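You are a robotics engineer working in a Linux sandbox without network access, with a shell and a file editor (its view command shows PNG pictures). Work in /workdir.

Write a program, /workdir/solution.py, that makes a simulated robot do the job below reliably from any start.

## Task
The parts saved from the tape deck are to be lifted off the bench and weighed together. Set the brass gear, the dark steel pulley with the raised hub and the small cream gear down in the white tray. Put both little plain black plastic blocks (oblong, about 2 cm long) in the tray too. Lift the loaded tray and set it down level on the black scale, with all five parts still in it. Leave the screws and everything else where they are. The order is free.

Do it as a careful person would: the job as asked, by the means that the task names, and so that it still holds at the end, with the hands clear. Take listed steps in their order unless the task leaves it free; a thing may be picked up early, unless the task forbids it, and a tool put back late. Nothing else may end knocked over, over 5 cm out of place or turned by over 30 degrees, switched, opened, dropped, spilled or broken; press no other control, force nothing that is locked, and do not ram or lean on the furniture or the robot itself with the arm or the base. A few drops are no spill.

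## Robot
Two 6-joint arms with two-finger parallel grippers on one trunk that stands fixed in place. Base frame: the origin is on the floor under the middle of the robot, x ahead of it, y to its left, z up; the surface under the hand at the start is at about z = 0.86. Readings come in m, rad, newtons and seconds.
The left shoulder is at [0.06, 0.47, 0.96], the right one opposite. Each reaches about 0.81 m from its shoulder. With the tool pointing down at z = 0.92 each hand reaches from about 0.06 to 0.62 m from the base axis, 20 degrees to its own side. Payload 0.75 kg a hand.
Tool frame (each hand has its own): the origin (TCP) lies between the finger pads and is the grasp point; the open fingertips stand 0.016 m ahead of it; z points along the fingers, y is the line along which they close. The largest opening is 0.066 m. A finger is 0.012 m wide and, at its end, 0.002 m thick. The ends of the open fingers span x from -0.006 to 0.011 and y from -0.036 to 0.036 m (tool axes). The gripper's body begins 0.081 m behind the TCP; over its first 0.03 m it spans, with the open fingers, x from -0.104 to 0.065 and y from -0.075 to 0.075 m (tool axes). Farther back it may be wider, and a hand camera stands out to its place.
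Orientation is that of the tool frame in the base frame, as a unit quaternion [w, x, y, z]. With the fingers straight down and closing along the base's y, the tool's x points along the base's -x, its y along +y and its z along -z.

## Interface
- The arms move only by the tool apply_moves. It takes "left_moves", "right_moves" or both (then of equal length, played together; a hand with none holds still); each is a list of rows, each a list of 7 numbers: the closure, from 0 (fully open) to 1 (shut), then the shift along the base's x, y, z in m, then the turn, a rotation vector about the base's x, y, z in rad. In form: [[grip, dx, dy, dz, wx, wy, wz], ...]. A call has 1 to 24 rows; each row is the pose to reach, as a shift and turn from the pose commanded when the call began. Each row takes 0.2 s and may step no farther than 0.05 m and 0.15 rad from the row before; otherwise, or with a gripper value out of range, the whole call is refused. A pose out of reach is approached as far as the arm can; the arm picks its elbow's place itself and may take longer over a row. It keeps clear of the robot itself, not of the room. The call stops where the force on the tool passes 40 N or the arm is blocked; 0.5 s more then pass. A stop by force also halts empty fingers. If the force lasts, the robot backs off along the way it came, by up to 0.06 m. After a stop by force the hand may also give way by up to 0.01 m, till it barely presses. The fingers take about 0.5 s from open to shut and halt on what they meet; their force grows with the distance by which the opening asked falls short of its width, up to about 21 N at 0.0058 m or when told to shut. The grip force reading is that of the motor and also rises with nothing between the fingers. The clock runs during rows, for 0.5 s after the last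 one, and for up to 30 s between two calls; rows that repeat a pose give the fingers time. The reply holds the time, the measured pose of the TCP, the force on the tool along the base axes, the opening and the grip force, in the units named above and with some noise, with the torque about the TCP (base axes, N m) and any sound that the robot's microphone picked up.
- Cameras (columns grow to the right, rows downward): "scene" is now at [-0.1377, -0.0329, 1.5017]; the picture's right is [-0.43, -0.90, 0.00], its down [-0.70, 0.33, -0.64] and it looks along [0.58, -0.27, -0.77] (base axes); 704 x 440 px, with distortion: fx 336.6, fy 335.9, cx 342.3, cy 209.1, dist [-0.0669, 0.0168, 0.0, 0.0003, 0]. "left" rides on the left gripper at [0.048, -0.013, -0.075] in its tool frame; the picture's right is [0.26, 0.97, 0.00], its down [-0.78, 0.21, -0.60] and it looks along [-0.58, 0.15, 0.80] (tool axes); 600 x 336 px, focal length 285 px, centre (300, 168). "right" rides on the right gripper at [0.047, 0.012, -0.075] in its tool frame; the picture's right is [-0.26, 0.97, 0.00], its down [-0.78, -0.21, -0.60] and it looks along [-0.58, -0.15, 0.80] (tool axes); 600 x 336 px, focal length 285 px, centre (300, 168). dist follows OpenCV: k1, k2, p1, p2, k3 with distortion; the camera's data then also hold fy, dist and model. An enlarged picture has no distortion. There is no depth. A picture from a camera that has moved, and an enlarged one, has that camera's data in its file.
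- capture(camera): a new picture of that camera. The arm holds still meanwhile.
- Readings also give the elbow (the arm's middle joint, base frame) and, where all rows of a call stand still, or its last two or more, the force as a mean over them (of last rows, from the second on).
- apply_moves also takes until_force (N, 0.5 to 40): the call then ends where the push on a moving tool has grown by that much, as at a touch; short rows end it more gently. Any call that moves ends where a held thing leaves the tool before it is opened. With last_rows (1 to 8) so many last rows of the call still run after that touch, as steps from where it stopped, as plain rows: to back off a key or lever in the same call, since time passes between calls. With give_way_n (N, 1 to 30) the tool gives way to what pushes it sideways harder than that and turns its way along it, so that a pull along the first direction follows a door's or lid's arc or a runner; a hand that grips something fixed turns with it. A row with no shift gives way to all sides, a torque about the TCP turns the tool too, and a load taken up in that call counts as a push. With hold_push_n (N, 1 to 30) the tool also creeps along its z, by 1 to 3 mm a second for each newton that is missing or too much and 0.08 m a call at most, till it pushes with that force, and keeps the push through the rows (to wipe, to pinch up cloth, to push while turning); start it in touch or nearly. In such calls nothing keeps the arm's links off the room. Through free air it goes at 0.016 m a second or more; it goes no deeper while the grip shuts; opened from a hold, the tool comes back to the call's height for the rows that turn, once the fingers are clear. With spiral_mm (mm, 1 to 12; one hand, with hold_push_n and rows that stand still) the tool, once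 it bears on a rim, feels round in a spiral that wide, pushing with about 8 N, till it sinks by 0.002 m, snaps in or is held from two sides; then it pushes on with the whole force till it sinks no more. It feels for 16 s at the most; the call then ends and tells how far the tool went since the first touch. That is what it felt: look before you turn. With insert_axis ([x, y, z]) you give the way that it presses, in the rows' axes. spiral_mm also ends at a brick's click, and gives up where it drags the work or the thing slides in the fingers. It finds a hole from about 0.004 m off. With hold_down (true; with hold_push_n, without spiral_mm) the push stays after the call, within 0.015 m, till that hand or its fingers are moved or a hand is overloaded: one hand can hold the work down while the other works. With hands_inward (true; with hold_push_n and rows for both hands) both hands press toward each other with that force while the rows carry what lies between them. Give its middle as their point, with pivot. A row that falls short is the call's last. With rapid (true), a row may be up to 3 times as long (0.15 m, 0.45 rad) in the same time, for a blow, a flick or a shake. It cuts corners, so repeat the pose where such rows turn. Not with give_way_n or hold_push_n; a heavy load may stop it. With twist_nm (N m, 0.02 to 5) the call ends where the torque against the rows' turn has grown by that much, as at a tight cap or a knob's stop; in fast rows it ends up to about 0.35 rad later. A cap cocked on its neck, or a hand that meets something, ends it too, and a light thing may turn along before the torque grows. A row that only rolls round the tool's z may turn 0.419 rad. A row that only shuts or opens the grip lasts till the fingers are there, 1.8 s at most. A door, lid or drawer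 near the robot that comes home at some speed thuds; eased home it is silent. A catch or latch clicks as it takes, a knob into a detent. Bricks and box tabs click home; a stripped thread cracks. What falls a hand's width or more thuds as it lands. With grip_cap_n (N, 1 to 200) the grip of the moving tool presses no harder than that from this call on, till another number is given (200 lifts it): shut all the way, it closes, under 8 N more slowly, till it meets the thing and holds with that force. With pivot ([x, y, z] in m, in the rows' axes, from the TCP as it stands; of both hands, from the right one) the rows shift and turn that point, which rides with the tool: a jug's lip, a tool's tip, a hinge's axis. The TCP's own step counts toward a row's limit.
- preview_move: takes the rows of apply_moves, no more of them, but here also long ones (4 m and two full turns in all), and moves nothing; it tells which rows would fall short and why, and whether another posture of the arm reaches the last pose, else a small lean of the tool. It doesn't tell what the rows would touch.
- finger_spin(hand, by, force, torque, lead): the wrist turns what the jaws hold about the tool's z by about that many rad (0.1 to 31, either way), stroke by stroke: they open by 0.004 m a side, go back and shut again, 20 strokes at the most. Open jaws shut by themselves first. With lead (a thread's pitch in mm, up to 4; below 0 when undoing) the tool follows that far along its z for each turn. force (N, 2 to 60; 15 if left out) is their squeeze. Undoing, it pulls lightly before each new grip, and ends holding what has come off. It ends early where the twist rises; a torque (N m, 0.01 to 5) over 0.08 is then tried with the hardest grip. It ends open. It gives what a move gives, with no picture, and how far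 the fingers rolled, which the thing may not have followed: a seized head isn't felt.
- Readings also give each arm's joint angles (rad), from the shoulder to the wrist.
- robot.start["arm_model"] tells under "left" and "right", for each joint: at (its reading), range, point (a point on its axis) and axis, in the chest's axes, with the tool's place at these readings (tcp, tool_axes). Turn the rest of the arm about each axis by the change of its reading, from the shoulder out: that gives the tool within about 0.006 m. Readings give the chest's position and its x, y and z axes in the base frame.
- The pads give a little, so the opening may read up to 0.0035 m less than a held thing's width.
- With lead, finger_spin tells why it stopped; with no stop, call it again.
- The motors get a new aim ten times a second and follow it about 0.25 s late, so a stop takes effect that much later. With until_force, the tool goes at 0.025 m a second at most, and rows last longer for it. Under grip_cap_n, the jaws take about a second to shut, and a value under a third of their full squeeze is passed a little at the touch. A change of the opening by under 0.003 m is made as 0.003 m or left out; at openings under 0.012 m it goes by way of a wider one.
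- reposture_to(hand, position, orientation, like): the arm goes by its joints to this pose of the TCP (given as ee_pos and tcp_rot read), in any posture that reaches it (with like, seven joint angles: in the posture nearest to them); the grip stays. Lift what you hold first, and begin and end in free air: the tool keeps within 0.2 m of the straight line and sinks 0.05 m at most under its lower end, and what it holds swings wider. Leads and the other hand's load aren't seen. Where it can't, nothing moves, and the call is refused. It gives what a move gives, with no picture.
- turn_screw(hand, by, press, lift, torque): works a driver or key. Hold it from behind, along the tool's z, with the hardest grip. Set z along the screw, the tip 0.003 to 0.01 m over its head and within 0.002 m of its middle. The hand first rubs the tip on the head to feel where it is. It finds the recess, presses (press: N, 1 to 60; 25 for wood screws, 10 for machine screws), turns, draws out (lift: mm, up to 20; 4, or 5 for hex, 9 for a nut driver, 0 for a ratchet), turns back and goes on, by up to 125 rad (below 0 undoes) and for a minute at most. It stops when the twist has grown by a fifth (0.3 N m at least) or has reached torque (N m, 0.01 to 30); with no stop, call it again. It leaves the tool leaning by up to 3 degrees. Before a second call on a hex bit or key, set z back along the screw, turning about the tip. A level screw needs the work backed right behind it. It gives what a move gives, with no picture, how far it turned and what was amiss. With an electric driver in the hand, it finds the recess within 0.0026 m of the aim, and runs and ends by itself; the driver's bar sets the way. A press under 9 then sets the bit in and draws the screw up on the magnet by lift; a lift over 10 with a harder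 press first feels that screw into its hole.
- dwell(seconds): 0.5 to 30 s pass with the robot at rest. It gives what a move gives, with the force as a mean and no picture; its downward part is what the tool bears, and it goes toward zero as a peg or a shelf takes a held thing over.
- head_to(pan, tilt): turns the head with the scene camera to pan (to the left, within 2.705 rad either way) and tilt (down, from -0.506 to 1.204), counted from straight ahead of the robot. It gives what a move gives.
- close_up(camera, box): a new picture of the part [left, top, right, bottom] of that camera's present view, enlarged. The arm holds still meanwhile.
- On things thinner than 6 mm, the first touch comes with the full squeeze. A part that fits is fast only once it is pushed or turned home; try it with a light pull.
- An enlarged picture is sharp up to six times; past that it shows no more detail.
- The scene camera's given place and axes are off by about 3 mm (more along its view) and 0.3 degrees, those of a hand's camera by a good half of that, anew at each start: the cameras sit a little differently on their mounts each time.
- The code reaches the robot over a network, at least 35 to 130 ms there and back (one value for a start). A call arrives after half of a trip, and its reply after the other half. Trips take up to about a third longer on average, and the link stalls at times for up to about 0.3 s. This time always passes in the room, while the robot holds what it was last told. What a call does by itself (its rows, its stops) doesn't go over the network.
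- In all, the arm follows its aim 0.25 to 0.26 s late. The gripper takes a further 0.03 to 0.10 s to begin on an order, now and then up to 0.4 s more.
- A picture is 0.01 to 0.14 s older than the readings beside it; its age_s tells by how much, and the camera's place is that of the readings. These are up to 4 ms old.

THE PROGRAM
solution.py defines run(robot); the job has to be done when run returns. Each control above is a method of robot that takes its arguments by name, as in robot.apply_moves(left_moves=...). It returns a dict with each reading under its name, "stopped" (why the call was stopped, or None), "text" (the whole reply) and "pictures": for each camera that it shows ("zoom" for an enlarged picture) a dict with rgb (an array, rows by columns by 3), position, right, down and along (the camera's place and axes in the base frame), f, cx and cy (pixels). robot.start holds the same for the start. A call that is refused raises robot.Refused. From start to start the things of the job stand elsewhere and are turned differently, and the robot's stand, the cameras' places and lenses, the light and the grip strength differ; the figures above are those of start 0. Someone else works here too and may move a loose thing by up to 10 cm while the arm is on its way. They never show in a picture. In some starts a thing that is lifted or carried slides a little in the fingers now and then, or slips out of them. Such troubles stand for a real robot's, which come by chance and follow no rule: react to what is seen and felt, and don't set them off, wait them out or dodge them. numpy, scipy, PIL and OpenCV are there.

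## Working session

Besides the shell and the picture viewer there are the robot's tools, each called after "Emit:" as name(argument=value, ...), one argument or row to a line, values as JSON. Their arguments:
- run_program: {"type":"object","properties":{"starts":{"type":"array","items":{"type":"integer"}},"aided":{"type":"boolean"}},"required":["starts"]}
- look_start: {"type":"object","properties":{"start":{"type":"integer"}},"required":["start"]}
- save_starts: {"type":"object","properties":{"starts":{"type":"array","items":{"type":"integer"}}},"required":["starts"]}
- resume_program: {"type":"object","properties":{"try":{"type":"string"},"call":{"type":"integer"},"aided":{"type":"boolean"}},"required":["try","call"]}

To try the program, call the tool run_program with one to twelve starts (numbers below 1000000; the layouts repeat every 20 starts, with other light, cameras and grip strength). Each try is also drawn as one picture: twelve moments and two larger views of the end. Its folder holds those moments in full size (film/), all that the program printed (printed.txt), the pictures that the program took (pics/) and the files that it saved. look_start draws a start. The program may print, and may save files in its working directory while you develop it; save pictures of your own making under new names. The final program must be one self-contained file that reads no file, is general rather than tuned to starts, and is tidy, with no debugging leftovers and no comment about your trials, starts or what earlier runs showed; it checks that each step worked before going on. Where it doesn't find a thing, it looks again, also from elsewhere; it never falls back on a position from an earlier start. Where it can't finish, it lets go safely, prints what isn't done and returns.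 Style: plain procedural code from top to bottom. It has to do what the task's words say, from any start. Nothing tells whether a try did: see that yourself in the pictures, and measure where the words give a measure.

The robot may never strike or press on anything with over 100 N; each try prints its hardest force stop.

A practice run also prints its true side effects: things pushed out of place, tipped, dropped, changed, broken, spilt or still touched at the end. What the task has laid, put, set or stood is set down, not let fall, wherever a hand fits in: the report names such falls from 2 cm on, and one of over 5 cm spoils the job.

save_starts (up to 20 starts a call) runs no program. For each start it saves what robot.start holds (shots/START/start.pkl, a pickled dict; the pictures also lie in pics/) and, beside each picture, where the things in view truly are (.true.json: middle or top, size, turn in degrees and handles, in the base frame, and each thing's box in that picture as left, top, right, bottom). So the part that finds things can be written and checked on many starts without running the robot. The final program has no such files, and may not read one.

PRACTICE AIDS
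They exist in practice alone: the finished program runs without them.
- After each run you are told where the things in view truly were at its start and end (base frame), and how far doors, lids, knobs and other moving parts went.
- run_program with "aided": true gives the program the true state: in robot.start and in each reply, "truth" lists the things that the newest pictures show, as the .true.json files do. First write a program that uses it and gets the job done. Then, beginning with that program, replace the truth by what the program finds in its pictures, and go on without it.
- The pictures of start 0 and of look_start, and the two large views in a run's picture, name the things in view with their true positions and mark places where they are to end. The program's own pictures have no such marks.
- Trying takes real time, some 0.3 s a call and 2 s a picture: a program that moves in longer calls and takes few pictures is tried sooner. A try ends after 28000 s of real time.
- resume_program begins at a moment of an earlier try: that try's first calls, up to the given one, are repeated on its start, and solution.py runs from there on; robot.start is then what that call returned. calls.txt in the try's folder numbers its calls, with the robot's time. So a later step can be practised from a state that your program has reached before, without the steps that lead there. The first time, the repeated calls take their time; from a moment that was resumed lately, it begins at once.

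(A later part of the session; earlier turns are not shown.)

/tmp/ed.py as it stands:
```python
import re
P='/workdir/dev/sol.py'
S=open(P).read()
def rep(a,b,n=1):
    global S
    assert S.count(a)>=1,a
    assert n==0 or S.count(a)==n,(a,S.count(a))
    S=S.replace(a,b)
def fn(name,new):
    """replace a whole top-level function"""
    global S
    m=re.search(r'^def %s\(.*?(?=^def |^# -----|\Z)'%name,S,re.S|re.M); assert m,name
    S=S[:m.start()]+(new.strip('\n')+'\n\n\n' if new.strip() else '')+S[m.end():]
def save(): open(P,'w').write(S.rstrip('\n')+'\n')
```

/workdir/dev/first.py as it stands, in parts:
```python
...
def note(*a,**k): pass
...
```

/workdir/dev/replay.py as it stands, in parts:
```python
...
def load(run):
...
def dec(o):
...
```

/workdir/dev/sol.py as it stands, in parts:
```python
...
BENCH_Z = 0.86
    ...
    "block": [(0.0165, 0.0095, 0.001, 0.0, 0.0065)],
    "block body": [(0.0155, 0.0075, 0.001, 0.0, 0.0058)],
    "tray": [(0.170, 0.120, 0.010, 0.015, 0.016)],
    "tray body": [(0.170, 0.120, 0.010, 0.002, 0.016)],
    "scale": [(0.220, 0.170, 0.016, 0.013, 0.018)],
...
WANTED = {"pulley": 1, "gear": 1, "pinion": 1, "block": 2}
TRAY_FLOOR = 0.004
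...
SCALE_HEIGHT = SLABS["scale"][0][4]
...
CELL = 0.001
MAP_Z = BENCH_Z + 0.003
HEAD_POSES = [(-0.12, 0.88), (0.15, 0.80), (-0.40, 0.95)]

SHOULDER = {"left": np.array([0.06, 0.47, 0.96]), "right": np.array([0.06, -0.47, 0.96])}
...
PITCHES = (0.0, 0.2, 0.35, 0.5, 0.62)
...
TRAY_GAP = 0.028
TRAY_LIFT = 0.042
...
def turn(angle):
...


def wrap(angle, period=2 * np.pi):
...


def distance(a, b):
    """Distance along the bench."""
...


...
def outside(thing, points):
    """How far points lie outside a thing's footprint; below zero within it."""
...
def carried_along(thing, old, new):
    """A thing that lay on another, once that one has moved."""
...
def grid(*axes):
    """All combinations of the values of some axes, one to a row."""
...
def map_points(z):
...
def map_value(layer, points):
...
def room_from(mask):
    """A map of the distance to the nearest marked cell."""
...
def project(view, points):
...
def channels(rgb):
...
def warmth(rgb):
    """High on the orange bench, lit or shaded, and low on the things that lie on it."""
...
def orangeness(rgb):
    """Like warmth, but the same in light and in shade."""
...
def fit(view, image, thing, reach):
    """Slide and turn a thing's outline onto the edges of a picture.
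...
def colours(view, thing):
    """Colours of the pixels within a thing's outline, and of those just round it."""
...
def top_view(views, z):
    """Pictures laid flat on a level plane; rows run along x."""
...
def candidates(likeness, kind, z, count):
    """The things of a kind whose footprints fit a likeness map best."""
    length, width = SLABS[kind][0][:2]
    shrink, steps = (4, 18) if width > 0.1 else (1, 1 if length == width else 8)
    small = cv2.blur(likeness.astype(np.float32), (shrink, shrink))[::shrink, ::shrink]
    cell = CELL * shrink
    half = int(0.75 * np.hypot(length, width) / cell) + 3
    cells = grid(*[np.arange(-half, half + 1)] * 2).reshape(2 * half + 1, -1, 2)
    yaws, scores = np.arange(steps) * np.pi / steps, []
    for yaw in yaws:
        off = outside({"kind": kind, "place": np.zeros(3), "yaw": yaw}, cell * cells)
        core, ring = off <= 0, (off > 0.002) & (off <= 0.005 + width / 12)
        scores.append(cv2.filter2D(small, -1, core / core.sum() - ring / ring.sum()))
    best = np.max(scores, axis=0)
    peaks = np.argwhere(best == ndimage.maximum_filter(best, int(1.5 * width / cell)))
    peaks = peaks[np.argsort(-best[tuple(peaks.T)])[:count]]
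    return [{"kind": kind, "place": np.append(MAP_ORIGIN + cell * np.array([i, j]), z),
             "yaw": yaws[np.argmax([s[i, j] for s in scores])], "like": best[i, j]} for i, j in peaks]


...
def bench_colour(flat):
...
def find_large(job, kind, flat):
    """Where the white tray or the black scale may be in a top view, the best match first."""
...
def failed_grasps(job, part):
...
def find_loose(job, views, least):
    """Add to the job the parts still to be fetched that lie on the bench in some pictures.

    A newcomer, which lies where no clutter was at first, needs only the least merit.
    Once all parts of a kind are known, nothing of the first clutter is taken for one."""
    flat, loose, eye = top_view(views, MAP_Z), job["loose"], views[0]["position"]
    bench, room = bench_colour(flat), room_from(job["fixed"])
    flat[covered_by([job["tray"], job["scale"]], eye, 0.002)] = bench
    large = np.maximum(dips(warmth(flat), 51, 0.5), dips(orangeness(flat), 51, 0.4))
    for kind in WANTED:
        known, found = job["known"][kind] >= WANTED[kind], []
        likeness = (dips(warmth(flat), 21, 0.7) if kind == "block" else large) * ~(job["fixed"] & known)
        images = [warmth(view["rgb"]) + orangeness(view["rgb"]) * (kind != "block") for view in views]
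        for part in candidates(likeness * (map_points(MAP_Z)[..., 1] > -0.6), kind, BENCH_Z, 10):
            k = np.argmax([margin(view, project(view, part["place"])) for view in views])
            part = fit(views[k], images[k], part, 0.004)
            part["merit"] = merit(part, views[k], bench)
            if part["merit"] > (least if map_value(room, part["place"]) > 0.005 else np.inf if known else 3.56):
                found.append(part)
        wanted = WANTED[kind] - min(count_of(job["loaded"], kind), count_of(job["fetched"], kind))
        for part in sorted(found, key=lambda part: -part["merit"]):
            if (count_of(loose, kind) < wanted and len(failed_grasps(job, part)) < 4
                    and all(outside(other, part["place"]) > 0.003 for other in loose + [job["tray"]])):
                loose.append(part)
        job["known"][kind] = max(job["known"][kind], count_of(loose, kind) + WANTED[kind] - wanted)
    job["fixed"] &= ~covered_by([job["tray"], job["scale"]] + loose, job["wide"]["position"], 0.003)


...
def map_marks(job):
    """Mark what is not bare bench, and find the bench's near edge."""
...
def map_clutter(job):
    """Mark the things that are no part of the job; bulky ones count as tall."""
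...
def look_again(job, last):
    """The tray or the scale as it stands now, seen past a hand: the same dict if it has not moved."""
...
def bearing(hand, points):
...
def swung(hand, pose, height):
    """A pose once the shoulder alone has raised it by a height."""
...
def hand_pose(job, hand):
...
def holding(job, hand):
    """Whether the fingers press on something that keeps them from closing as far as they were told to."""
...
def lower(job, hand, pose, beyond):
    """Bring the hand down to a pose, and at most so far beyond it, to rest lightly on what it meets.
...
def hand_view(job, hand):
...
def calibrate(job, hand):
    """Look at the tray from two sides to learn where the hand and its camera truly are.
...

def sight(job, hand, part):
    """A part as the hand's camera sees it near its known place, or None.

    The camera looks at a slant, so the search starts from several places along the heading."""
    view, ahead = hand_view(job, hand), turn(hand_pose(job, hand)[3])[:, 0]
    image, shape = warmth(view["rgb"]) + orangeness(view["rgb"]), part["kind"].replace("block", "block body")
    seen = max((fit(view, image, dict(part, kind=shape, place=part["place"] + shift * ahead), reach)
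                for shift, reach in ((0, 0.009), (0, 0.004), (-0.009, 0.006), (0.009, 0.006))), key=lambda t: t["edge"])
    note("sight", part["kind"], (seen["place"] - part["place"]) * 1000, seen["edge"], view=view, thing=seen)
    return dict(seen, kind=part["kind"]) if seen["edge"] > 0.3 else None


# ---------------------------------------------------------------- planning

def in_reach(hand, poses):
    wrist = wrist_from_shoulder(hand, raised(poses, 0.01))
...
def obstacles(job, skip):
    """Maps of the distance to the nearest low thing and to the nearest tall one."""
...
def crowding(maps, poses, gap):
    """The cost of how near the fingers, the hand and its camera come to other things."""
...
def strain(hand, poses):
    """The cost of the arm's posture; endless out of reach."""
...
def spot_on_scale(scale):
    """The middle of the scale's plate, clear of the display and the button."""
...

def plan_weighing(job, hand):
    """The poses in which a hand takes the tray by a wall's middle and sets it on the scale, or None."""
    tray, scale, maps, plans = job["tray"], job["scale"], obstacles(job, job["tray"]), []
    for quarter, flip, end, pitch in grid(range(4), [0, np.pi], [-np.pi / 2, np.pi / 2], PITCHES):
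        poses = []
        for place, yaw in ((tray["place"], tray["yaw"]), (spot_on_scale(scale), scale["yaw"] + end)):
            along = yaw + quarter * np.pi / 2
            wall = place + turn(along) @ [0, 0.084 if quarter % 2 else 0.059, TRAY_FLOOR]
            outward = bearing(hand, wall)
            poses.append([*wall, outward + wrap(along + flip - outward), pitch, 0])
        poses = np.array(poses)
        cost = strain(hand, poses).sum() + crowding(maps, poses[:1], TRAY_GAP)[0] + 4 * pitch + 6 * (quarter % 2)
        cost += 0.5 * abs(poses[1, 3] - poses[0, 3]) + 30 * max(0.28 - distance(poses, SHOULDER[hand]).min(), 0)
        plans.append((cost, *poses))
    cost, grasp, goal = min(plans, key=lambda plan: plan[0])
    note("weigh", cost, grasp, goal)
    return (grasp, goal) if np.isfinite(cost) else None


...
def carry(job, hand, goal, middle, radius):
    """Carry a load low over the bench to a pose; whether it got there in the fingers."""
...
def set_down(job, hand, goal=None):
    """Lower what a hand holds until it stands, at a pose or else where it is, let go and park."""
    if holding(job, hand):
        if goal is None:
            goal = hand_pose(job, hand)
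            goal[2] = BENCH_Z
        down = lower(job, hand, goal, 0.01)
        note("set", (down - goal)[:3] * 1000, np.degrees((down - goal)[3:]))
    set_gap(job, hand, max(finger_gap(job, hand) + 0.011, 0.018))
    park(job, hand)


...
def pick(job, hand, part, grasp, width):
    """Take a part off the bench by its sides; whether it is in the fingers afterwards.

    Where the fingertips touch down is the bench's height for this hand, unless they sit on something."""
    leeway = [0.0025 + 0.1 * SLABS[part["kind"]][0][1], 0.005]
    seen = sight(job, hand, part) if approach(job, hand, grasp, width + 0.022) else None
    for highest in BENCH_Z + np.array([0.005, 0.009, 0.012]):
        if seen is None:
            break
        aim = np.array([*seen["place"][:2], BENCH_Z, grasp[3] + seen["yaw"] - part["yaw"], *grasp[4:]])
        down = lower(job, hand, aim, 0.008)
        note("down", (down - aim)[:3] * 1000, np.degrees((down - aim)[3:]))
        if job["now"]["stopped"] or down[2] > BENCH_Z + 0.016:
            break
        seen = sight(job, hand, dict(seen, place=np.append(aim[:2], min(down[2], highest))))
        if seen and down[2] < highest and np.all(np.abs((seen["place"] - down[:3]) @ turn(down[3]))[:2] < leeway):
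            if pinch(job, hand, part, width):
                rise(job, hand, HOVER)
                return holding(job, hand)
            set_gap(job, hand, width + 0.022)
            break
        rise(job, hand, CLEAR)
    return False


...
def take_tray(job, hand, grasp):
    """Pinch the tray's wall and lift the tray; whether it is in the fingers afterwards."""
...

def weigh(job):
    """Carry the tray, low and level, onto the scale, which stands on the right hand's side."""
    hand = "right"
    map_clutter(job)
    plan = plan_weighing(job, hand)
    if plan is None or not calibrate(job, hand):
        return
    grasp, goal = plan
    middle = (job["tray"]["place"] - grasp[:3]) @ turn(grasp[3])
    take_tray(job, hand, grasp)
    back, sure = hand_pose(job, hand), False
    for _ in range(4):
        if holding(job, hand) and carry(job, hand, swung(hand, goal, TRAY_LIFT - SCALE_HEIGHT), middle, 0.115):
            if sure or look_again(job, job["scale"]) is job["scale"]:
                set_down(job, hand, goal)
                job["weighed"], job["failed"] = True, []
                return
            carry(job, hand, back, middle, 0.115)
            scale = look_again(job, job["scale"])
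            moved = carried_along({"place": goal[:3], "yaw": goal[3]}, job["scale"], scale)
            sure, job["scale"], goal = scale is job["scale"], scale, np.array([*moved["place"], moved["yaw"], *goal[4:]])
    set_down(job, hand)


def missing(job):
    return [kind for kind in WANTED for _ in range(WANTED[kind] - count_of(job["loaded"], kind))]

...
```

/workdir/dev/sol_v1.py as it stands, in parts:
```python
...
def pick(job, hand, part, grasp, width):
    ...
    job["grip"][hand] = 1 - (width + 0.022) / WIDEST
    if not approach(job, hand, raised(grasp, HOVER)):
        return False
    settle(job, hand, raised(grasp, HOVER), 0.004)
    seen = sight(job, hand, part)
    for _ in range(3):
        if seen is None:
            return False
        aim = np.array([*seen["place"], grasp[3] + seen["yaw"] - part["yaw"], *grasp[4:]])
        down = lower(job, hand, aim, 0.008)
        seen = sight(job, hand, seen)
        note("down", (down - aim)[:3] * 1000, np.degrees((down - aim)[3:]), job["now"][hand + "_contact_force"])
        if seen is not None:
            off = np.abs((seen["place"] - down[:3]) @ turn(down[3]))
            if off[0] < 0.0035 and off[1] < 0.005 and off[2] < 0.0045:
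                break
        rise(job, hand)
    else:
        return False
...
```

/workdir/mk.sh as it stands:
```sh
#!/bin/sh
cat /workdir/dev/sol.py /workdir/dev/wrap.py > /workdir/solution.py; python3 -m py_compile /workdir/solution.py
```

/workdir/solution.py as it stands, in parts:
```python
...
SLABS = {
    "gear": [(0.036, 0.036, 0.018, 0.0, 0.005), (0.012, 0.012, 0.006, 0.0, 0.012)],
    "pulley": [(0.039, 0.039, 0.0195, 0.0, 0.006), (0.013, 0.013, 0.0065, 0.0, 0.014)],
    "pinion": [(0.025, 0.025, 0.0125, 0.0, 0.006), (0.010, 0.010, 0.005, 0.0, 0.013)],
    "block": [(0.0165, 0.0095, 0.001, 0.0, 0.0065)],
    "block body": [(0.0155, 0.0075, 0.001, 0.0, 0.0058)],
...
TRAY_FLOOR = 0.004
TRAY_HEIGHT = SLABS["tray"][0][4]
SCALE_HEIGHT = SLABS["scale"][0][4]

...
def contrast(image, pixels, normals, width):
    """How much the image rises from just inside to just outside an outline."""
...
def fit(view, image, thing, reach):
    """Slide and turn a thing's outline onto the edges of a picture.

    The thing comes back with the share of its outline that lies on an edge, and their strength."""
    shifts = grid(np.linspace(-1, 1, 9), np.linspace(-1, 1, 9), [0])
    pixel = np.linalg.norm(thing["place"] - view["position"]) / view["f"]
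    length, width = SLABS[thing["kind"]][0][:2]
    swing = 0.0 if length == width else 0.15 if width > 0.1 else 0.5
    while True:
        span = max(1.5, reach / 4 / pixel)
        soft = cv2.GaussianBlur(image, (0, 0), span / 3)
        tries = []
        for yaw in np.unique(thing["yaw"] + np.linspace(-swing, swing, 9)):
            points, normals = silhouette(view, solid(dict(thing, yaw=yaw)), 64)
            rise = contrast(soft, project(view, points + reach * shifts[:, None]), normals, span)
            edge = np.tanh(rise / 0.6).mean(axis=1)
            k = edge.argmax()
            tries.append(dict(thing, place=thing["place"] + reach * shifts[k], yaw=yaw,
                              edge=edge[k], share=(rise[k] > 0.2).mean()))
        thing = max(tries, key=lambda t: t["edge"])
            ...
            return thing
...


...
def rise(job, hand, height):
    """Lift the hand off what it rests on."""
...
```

```bash
cd /workdir; cp dev/sol.py dev/sol_v3.py; cat > /tmp/e1.py <<'E'
exec(open('/tmp/ed.py').read())
rep('''    "block body": [(0.0155, 0.0075, 0.001, 0.0, 0.0058)],
''','''    "block body": [(0.0155, 0.0075, 0.001, 0.0, 0.0058)],
    "block top": [(0.0155, 0.0075, 0.001, 0.0052, 0.0058)],
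''')
fn('sight','''
def sight(job, hand, part):
    """A part as the hand's camera sees it near its known place, or None.

    The camera looks at a slant, so the search starts from several places along the heading.
    A block's glossy sides may mirror the bench and leave only its top dark."""
    view, ahead = hand_view(job, hand), turn(hand_pose(job, hand)[3])[:, 0]
    image = warmth(view["rgb"]) + orangeness(view["rgb"])
    tries = [fit(view, image, dict(part, kind=shape, place=part["place"] + shift * ahead), reach)
             for shape in (("block body", "block top") if part["kind"] == "block" else (part["kind"],))
             for shift, reach in ((0, 0.009), (0, 0.004), (-0.009, 0.006), (0.009, 0.006))]
    seen = max(tries, key=lambda thing: thing["edge"])
    note("sight", seen["kind"], (seen["place"] - part["place"]) * 1000, seen["edge"], view=view, thing=seen)
    return dict(seen, kind=part["kind"]) if seen["edge"] > 0.3 else None
''')
rep('''        aim = np.array([*seen["place"][:2], BENCH_Z, grasp[3] + seen["yaw"] - part["yaw"], *grasp[4:]])
        down = lower(job, hand, aim, 0.008)
''','''        aim = np.array([*seen["place"], grasp[3] + seen["yaw"] - part["yaw"], *grasp[4:]])
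        down = lower(job, hand, aim, aim[2] - BENCH_Z + 0.008)
''')
rep('len(failed_grasps(job, part)) < 4','len(failed_grasps(job, part)) < 5')
save()
E
python3 /tmp/e1.py; ./mk.sh; grep -v "in tray" runs/019_start413/notes.txt | sed -n 14,45p | cut -c1-150; grep -v "in tray" runs/019_start413/notes.txt | tail -32 | cut -c1-150
```

```text
[62] transfer left [ 0.424  0.273  0.86  -0.496  0.35   0.   ] [ 0.357 -0.081  0.864 -1.427  0.35  -0.   ]
[66] sight gear [-5.1 -6.2  0. ] 0.584
[76] down [ 1.037 -3.058  2.061] [ 0.501  0.312 -0.14 ]
[77] sight gear [-1.5   0.75  0.  ] 0.5855
[78] gap 0.0365 0.036 23.2
[96] set [ 0.2 -4.   2.4] [-0.297  0.207 -0.112]
[110] tray [ 0.361 -0.041  0.86 ] 70.81 0.9251
[110] survey pinion 0.566 0.181, block 0.449 0.094, block 0.532 0.013,
[110] plan pinion l0.2:4.9 l0.3:4.3 l0.5:5.1 l0.6:6.0
[110] transfer left [ 0.566  0.181  0.86  -1.519  0.35   0.   ] [ 0.361 -0.041  0.864 -1.738  0.35  -0.   ]
[114] sight pinion [-4.5 -5.3  0. ] 0.8126
[123] down [1.    0.007 2.447] [-0.264  0.204 -0.022]
[124] sight pinion [-0.421  2.615  0.   ] 0.6703
[125] gap 0.0246 0.025 23.1
[131] DROP [0.429 0.176 0.914]
[146] tray [ 0.361 -0.041  0.86 ] 70.81 0.9257
[146] survey pinion 0.421 0.181, block 0.449 0.094, block 0.532 0.013,
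[146] plan pinion l0.0:9.0 l0.2:3.6 l0.3:4.2 l0.5:5.0 l0.6:6.0
[146] transfer left [0.421 0.181 0.86  0.325 0.2   0.   ] [ 0.361 -0.041  0.864 -1.388  0.2   -0.   ]
[150] sight pinion [ 3.937 -2.531  0.   ] 0.5033
[160] down [ 1.586 -1.382  2.438] [ 0.183 -0.176  0.221]
[161] sight pinion [0.125 0.5   0.   ] 0.3771
[162] gap 0.0045 0.025 22.8
[176] tray [ 0.361 -0.041  0.86 ] 70.81 0.9244
[176] survey pinion 0.403 0.199, block 0.449 0.094, block 0.532 0.013,
[176] plan pinion l0.0:8.8 l0.2:3.4 l0.3:4.0 l0.5:4.8 l0.6:5.7
[176] transfer left [ 0.403  0.199  0.86  -0.67   0.2    0.   ] [ 0.361 -0.041  0.864 -1.388  0.2   -0.   ]
[180] sight pinion [ 1.3 -8.9  0. ] 0.6462
[190] down [-0.    -1.974  1.702] [ 0.392 -0.187 -0.312]
[191] sight pinion [1.47  1.025 0.   ] 0.3339
[192] gap 0.0237 0.025 23
[209] set [ 1.328 -1.932  1.92 ] [-0.24   0.584  0.117]
[266] plan block l0.6:11.3
[266] transfer left [ 0.532  0.013  0.86  -0.187  0.62   0.   ] [ 0.32  -0.054  0.864 -0.41   0.62   0.   ]
[271] sight block [ 0.685 -3.209  0.   ] 0.8462
[281] down [ 2.262 -1.197  2.774] [ 0.238  0.012 -0.485]
[282] sight block [-4.4  0.3  0. ] 0.7627
[295] down [-0.727 -0.501  3.099] [ 0.049  0.171 -0.195]
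[296] sight block [-0.703 -0.422  0.   ] 0.723
[297] gap 0.0154 0.0165 5.7
[316] set [-2.455  2.094  1.797] [0.097 0.152 0.092]
[330] tray [ 0.363 -0.037  0.86 ] 71.61 0.9226
[330] weigh 0.7719 [ 0.419 -0.056  0.864  1.25   0.     0.   ] [ 0.425 -0.313  0.882  1.948  0.     0.   ]
[336] calib right [-0.128 -0.33   0.123  1.628 -1.724 -0.4  ] [-0.556 -0.667  1.222] 255
[341] hover 
[349] down [2.514 2.558 0.913] [ 0.055  0.417 -0.203]
[350] gap 0.0022
[357] DROP [ 0.426 -0.223  0.909]
[370] again scale 2.475 0.585 0.5795
[371] tray [ 0.388 -0.205  0.878] 7.386 0.3306
[371] weigh 1.165 [ 0.395 -0.263  0.882  0.129  0.     0.   ] [ 0.315 -0.357  0.882 -1.194  0.     0.   ]
[376] hover 
[384] down [2.2 0.6 5.8] [-0.136  1.012  0.197]
[385] gap 0
[398] again scale 2.089 0.6081 0.6008
[399] tray [ 0.374 -0.248  0.878] 95.23 0.8398
[399] weigh 0.7291 [ 0.432 -0.243  0.882  1.662  0.     0.   ] [ 0.425 -0.313  0.882  1.948  0.     0.   ]
[404] hover 
[412] down [-0.6    1.228  0.398] [ 0.102 -0.007 -0.115]
[413] gap 0.0022
[421] again scale 1.69 0.5286 0.5197
[430] set [ 2.22  -2.561  0.883] [ 0.384 -0.194 -0.14 ]
[441] again scale 1.477 0.6037 0.5971
[442] tray [ 0.38  -0.336  0.878] 112.1 0.789
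```

```bash
cd /workdir/runs/019_start413; python3 ../../tile.py /tmp/t.png 2 600 v371_tray.jpg v399_tray.jpg v161_sight.jpg v442_tray.jpg
```

```text
(no output)
```

View /tmp/t.png

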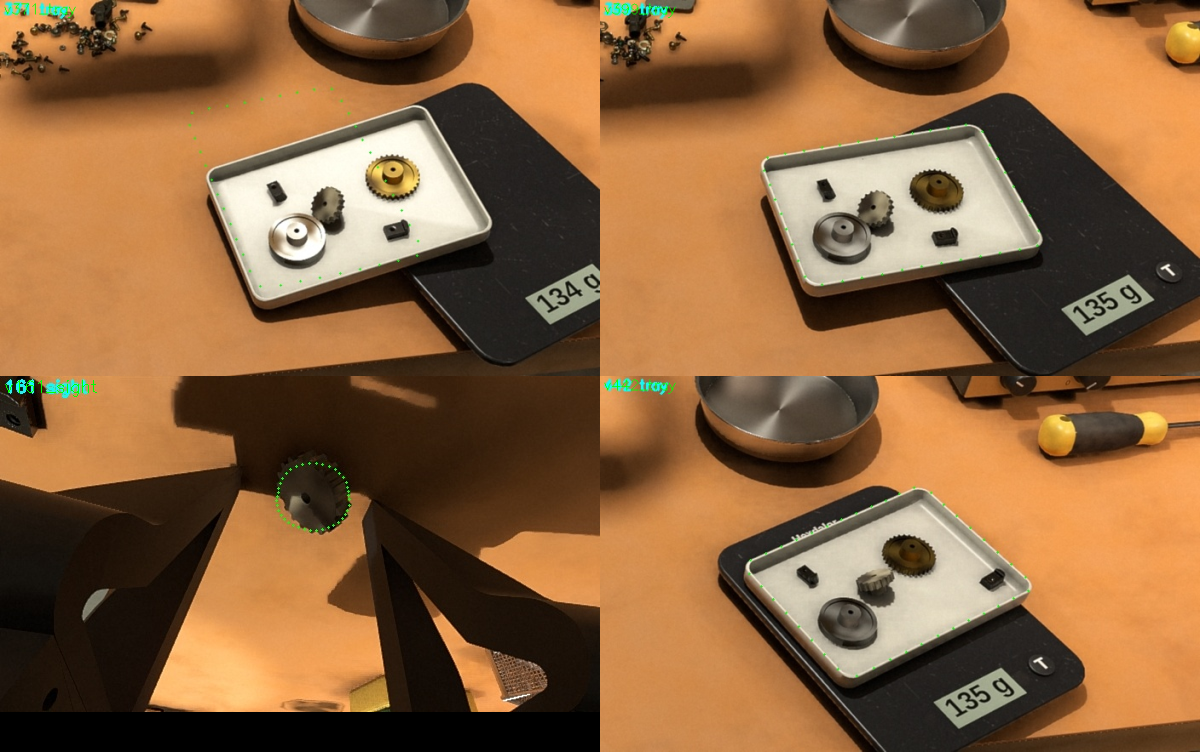

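```bash
cd /workdir; cat > /tmp/z.py <<'E'
import sys; sys.path.insert(0,'/workdir/dev')
from replay import *
g={'note':lambda *a,**k:None}; exec(open('/workdir/dev/sol.py').read(),g); globals().update(g)
start,log=load('019_start413')
print([ (i+1,log[i][0]) for i in range(358,372)])
tiles=[dec(log[i][2])['pictures']['zoom'] for i in range(358,369) if log[i][0]=='close_up']
flat=top_view(tiles,MAP_Z); job={'bench':bench_colour(flat)}
print(len(tiles),job['bench'],find_large(job,'tray',flat))
red,green,blue=channels(flat); bench=job['bench']
pale=(blue+4)/(red+4)>1.6*bench[2]/bench[0]
lk=pale*np.clip(green/bench[1]-0.2,0,1)
cv2.imwrite('/tmp/t.png',np.hstack([flat[:450,200:750,::-1],cv2.cvtColor(np.uint8(lk[:450,200:750]*255),cv2.COLOR_GRAY2BGR)])[::-1])
E
python3 /tmp/z.py
```

```text
[(359, 'apply_moves'), (360, 'apply_moves'), (361, 'apply_moves'), (362, 'apply_moves'), (363, 'apply_moves'), (364, 'close_up'), (365, 'close_up'), (366, 'close_up'), (367, 'close_up'), (368, 'close_up'), (369, 'close_up'), (370, 'close_up'), (371, 'close_up'), (372, 'apply_moves')]
6 [209. 139.  76.] [{'kind': 'tray', 'place': array([ 0.392, -0.208,  0.86 ]), 'yaw': np.float64(0.0), 'like': np.float32(0.5478895)}, {'kind': 'tray', 'place': array([ 0.64 , -0.336,  0.86 ]), 'yaw': np.float64(2.792526803190927), 'like': np.float32(0.30922192)}]
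```

View /tmp/t.png

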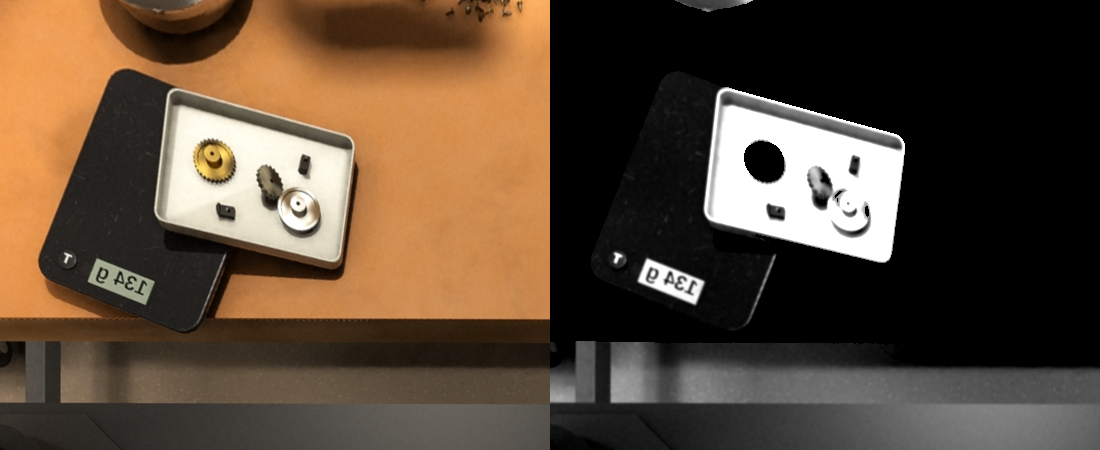

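```bash
cd /workdir; cat > /tmp/e1.py <<'E'
exec(open('/tmp/ed.py').read())
rep('''    shrink, steps = (4, 18) if width > 0.1 else (1, 1 if length == width else 8)
''','''    shrink, steps, border = (4, 18, 0.03) if width > 0.1 else (1, 1 if length == width else 8, 0.005 + width / 12)
''')
rep('(off > 0.002) & (off <= 0.005 + width / 12)','(off > 0.002) & (off <= border)')
save()
E
python3 /tmp/e1.py; python3 /tmp/z.py | tail -1; cat dev/surv.py | head -30; python3 dev/surv.py 019_start400 019_start403 019_start405 >/dev/null 2>&1 & python3 dev/surv.py 019_start407 019_start413 > /dev/null 2>&1; wait
cat > dev/evg.py <<'E'
"""find_large old against new over all recorded surveys"""
import sys,glob,pickle,numpy as np,cv2
cv2.setNumThreads(1)
from multiprocessing import Pool
G=[]
for f in ('sol_v3','sol'):
    g={'note':lambda *a,**k:None}; exec(open('/workdir/dev/%s.py'%f).read(),g); G.append(g)
globals().update(g)
def dec(v): return dict(v,rgb=cv2.imdecode(v['rgb'],1))
def one(f):
    S=[s for s in pickle.load(open(f,'rb')) if len(s['views'])>1]; out=[]
    for s in S[:1]+S[-4:]:
        flat=top_view([dec(v) for v in s['views']],MAP_Z); job={'bench':bench_colour(flat)}
        for kind in ('tray','scale'):
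            if kind=='scale' and s['tray']['place'][2]>0.865: continue
            row=[]
            for h in G:
                c=h['find_large'](job,kind,flat)
                row+=[distance(c[0]['place'],s[kind]['place'])*1000,abs(np.degrees(wrap(c[0]['yaw']-s[kind]['yaw'],np.pi))),c[0]['like'],c[1]['like'] if len(c)>1 else 0] if c else [999,999,0,0]
            out.append((s['run'],s['n'],kind+'*'*int(s['tray']['place'][2]>0.865),row))
    return out
with Pool(2) as P: R=sum(P.map(one,sorted(glob.glob('/workdir/dev/surv/*.pkl')),1),[])
np.set_printoptions(suppress=True,precision=2,linewidth=200)
for kind in ('tray','tray*','scale'):
    A=np.array([r[3] for r in R if r[2]==kind]); print(kind,len(A)); print(' max',A.max(0)); print(' min',A.min(0)); print(' mean',A.mean(0), 'least margin',(A[:,2]-A[:,3]).min(),(A[:,6]-A[:,7]).min())
for r in R:
    if r[3][5]>10 or r[3][4]>38: print(r[:3],np.array(r[3]))
E
python3 dev/evg.py
```

```text
6 [209. 139.  76.] [{'kind': 'tray', 'place': array([ 0.388, -0.24 ,  0.86 ]), 'yaw': np.float64(1.7453292519943295), 'like': np.float32(0.6486013)}, {'kind': 'tray', 'place': array([ 0.644, -0.34 ,  0.86 ]), 'yaw': np.float64(2.792526803190927), 'like': np.float32(0.3353874)}]
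"""collect the pictures of every survey and hand search by replaying runs with their own program"""
import sys; sys.path.insert(0,'/workdir/dev')
from replay import *
cv2.setNumThreads(1)
os.makedirs('/workdir/dev/surv',exist_ok=True)
def enc(v): return dict({k:x for k,x in v.items() if k!='read'},rgb=cv2.imencode('.png',v['rgb'])[1])
for r in sys.argv[1:]:
    os.makedirs('/tmp/rp_'+r,exist_ok=True); os.chdir('/tmp/rp_'+r)
    g={}; exec(compile(open(f'/workdir/runs/{r}/solution.py').read(),'solution.py','exec'),g)
    R=Replay(r); out=[]; old=g['find_loose']
    def truth():
        T={}
        for n,k,o in R.log[max(R.i-10,0):R.i]:
            for t in o.get('truth',[]):
                if 'centre' in t and t['name'] in ('brass gear','drive pulley','nylon pinion','catch block'): T[t['name']+str(t['size'][1])]=t
        return list(T.values())
    def find_loose(job,views,flat,*a):
        pre=[dict(p) for p in job['loose']]; old(job,views,flat,*a)
        out.append(dict(run=r,n=R.i,views=[enc(v) for v in views],wide=enc(job['wide']),truth=truth(),found=[dict(p) for p in job['loose']],
            **{k:pickle.loads(pickle.dumps(job[k])) for k in ('tray','scale','loaded','fetched','failed')}))
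    g.update(find_loose=find_loose,note=lambda *a,**k:None,print=lambda *a:None)
    try: g['_run'](R)
    except End as e: print('end',r,e)
    pickle.dump(out,open(f'/workdir/dev/surv/{r}.pkl','wb')); print(r,len(out),end='; ')
tray 107
 max [11.99  4.7   0.93  0.41 11.99  5.64  0.94  0.39]
 min [5.93 0.07 0.73 0.3  5.93 0.07 0.78 0.32]
 mean [9.09 2.19 0.82 0.33 9.11 2.2  0.85 0.35] least margin 0.39074429869651794 0.41482457518577576
tray* 33
 max [30.83  7.39  0.7   0.35 35.05 87.39  0.81  0.38]
 min [ 5.4   0.13  0.52  0.31 19.97  0.13  0.63  0.32]
 mean [24.16  2.86  0.6   0.33 25.36  5.32  0.68  0.35] least margin 0.19727787375450134 0.2786741554737091
scale 107
 max [19.94  5.51  0.92  0.52 19.94  5.51  0.93  0.53]
 min [ 9.45  0.    0.84  0.3  11.91  0.    0.84  0.3 ]
 mean [15.18  2.6   0.88  0.41 15.71  2.61  0.89  0.42] least margin 0.34301289916038513 0.35949668288230896
('019_start413', 371, 'tray*') [ 5.4   7.39  0.55  0.31 35.05 87.39  0.65  0.34]
```

```bash
cd /workdir; cat > /tmp/z.py <<'E'
import sys,pickle,numpy as np,cv2
g={'note':lambda *a,**k:None}; exec(open('/workdir/dev/sol.py').read(),g); globals().update(g)
def dec(v): return dict(v,rgb=cv2.imdecode(v['rgb'],1))
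S=pickle.load(open('/workdir/dev/surv/018_start410.pkl','rb')); job={'known':dict.fromkeys(WANTED,0)}
old=g['merit']; ims=[]
def merit(part,view,bench):
    m=old(part,view,bench)
    if part['kind']=='block' and distance(part['place'],[0.286,-0.01])<0.02 and s['n']>=185:
        w,a=colours(view,part)
        print(s['n'],part['place'].round(3),'like %.2f edge %.2f share %.2f merit %.2f'%(part['like'],part['edge'],part['share'],m),np.median(w,0),np.median(a,0),bench,'out %.4f'%outside(job['tray'],part['place']),'room',map_value(room_from(job['fixed']),part['place']))
        uv=np.int32(project(view,part['place'])); im=cv2.copyMakeBorder(view['rgb'],60,60,60,60,0)[uv[1]:uv[1]+120,uv[0]:uv[0]+120,::-1]; ims.append(cv2.resize(im,None,fx=3,fy=3))
    return m
g['merit']=merit
for s in S:
    hand=len(s['views'])==1
    if s['n']>245: break
    views=[dec(v) for v in s['views']]
    job.update({k:s[k] for k in ('wide','tray','scale','loaded','fetched')},loose=[],failed=[])
    if not hand: job['flat']=top_view(views,MAP_Z); job['bench']=bench_colour(job['flat']); map_marks(job)
    find_loose(job,views,3.1 if hand else 2.6)
    print(s['n'],hand,[(p['kind'],p['place'][:2].round(3).tolist()) for p in job['loose']],[p['kind'] for p in job['loaded']],[p['kind'] for p in job['fetched']])
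cv2.imwrite('/tmp/t.png',np.hstack(ims[:4]))
E
python3 /tmp/z.py
```

```text
12 False [('pulley', [0.348, 0.23]), ('gear', [0.285, 0.085]), ('pinion', [0.403, 0.134]), ('block', [0.484, -0.134]), ('block', [0.289, 0.027])] [] []
65 False [('gear', [0.285, 0.085]), ('pinion', [0.403, 0.134]), ('block', [0.484, -0.134]), ('block', [0.289, 0.027])] ['pulley'] ['pulley']
105 False [('gear', [0.291, 0.013]), ('pinion', [0.403, 0.134]), ('block', [0.484, -0.134]), ('block', [0.287, -0.008])] ['pulley'] ['pulley']
150 False [('gear', [0.291, 0.013]), ('block', [0.484, -0.134]), ('block', [0.287, -0.008])] ['pulley', 'pinion'] ['pulley', 'pinion']
185 [ 0.287 -0.008  0.86 ] like 0.75 edge 0.55 share 0.72 merit 2.95 [39. 27. 15.] [141.  93.  53.] [186. 121.  65.] out 0.0219 room 0.0635907
185 False [('gear', [0.285, 0.012]), ('block', [0.45, -0.13])] ['pulley', 'pinion'] ['pulley', 'pinion']
231 [ 0.287 -0.008  0.86 ] like 0.75 edge 0.56 share 0.72 merit 2.96 [38.  27.  14.5] [138.5  91.   53. ] [186. 121.  65.] out 0.0208 room 0.0635907
231 False [('gear', [0.285, 0.012])] ['pulley', 'pinion', 'block'] ['pulley', 'pinion', 'block']
241 [ 0.286 -0.01   0.86 ] like 0.78 edge 0.53 share 0.64 merit 2.93 [39. 30. 17.] [137.  91.  54.] [186. 122.  66.] out 0.0208 room 0.062196903
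241 [0.273 0.002 0.86 ] like 0.34 edge 0.36 share 0.50 merit 0.00 [40. 26. 11.] [99.  74.5 32. ] [186. 122.  66.] out 0.0254 room 0.051559694
241 False [('gear', [0.284, 0.011])] ['pulley', 'pinion', 'block'] ['pulley', 'pinion', 'block']
```

```bash
cd /workdir; cat > /tmp/e1.py <<'E'
exec(open('/tmp/ed.py').read())
fn('plan_weighing','''
def tray_carries(job, maps, hand):
    """The ways for a hand to take the tray by a wall's middle and set it on the scale: cost, hand and two poses."""
    tray, scale, plans = job["tray"], job["scale"], []
    for quarter, flip, end, pitch in grid(range(4), [0, np.pi], [-np.pi / 2, np.pi / 2], PITCHES):
        poses = []
        for place, yaw in ((tray["place"], tray["yaw"]), (spot_on_scale(scale), scale["yaw"] + end)):
            along = yaw + quarter * np.pi / 2
            wall = place + turn(along) @ [0, 0.084 if quarter % 2 else 0.059, TRAY_FLOOR]
            outward = bearing(hand, wall)
            poses.append([*wall, outward + wrap(along + flip - outward), pitch, 0])
        poses = np.array(poses)
        cost = strain(hand, poses).sum() + crowding(maps, poses[:1], TRAY_GAP)[0] + 4 * pitch + 6 * (quarter % 2)
        cost += 0.5 * abs(poses[1, 3] - poses[0, 3]) + 30 * max(0.28 - distance(poses, SHOULDER[hand]).min(), 0)
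        plans.append((cost, hand, *poses))
    return plans


def plan_weighing(job):
    """The hand, the grasp and the set-down pose for the tray, or None."""
    maps = obstacles(job, job["tray"])
    best = min((plan for hand in SHOULDER for plan in tray_carries(job, maps, hand)), key=lambda plan: plan[0])
    note("weigh", *best)
    return best[1:] if np.isfinite(best[0]) else None
''')
fn('weigh','''
def weigh(job):
    """Carry the tray, low and level, onto the scale.

    The tray hides much of the scale, so if that seems to have moved, the hand backs off for a clear look."""
    map_clutter(job)
    plan = plan_weighing(job)
    if plan is None or not calibrate(job, plan[0]):
        return
    hand, grasp, goal = plan
    middle = (job["tray"]["place"] - grasp[:3]) @ turn(grasp[3])
    take_tray(job, hand, grasp)
    back, sure = hand_pose(job, hand), False
    for _ in range(4):
        if holding(job, hand) and carry(job, hand, swung(hand, goal, TRAY_LIFT - SCALE_HEIGHT), middle, 0.115):
            if sure or look_again(job, job["scale"]) is job["scale"]:
                set_down(job, hand, goal)
                job["weighed"], job["failed"] = True, []
                return
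            carry(job, hand, back, middle, 0.115)
            scale = look_again(job, job["scale"])
            moved = carried_along({"place": goal[:3], "yaw": goal[3]}, job["scale"], scale)
            goal = np.array([*moved["place"], moved["yaw"], *goal[4:]])
            sure, job["scale"] = scale is job["scale"], scale
    set_down(job, hand)
''')
rep('''        down = lower(job, hand, goal, 0.01)
        note("set", (down - goal)[:3] * 1000, np.degrees((down - goal)[3:]))
''','''        lower(job, hand, goal, 0.01)
        note("set", (hand_pose(job, hand) - goal)[:3] * 1000, np.degrees((hand_pose(job, hand) - goal)[3:]))
''')
rep('''MAP_Z = BENCH_Z + 0.003
''','''MAP_Z = BENCH_Z + 0.003
RIGHT_END = -0.6  # Parts are sought no farther to the right, where the arm would have to fold back.
''')
rep('map_points(MAP_Z)[..., 1] > -0.6','map_points(MAP_Z)[..., 1] > RIGHT_END')
save()
E
python3 /tmp/e1.py
cat > mkfinal.sh <<'E'
#!/bin/sh
grep -vE '^\s*note\(' /workdir/dev/sol.py > /workdir/solution.py
python3 -m py_compile /workdir/solution.py
awk 'length > 120 {print FILENAME": "FNR": "length}' /workdir/solution.py
grep -n 'note\b\|truth\|open(' /workdir/solution.py
wc -l /workdir/solution.py
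E
chmod +x mkfinal.sh; ./mkfinal.sh
cat > /tmp/lint.py <<'E'
import ast,sys,builtins
src=open('/workdir/solution.py').read(); T=ast.parse(src)
loads={n.id for n in ast.walk(T) if isinstance(n,ast.Name) and isinstance(n.ctx,ast.Load)}
top=set()
for n in T.body:
    if isinstance(n,ast.FunctionDef): top.add(n.name)
    elif isinstance(n,ast.Assign): top|={t.id for t in n.targets}
    elif isinstance(n,(ast.Import,ast.ImportFrom)): top|={(a.asname or a.name) for a in n.names}
print('unused top',top-loads)
for f in T.body:
    if isinstance(f,ast.FunctionDef):
        st={n.id for n in ast.walk(f) if isinstance(n,ast.Name) and isinstance(n.ctx,ast.Store)}|{a.arg for a in ast.walk(f) if isinstance(a,ast.arg)}|{n.name for n in ast.walk(f) if isinstance(n,(ast.FunctionDef,ast.ExceptHandler))}
        ld={n.id for n in ast.walk(f) if isinstance(n,ast.Name) and isinstance(n.ctx,ast.Load)}
        if st-ld-{'_',f.name}: print(f.name,'unused',st-ld-{'_',f.name})
        if ld-st-top-set(dir(builtins)): print(f.name,'undefined',ld-st-top-set(dir(builtins)))
        if (st-{f.name})&top: print(f.name,'shadows',(st-{f.name})&top)
E
python3 /tmp/lint.py
```

```text
1122 /workdir/solution.py
unused top {'TRAY_HEIGHT', 'run'}
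fit shadows {'rise'}
```

```bash
cd /workdir; cat > /tmp/e1.py <<'E'
exec(open('/tmp/ed.py').read())
rep('TRAY_HEIGHT = SLABS["tray"][0][4]\n','')
rep('rise = contrast(soft','jump = contrast(soft')
rep('np.tanh(rise / 0.6)','np.tanh(jump / 0.6)')
rep('(rise[k] > 0.2)','(jump[k] > 0.2)')
save()
E
python3 /tmp/e1.py; ./mkfinal.sh; python3 /tmp/lint.py; md5sum solution.py
```

```text
1121 /workdir/solution.py
unused top {'run'}
2756b5f02e6046f7962a77c555d1aef2  solution.py
```

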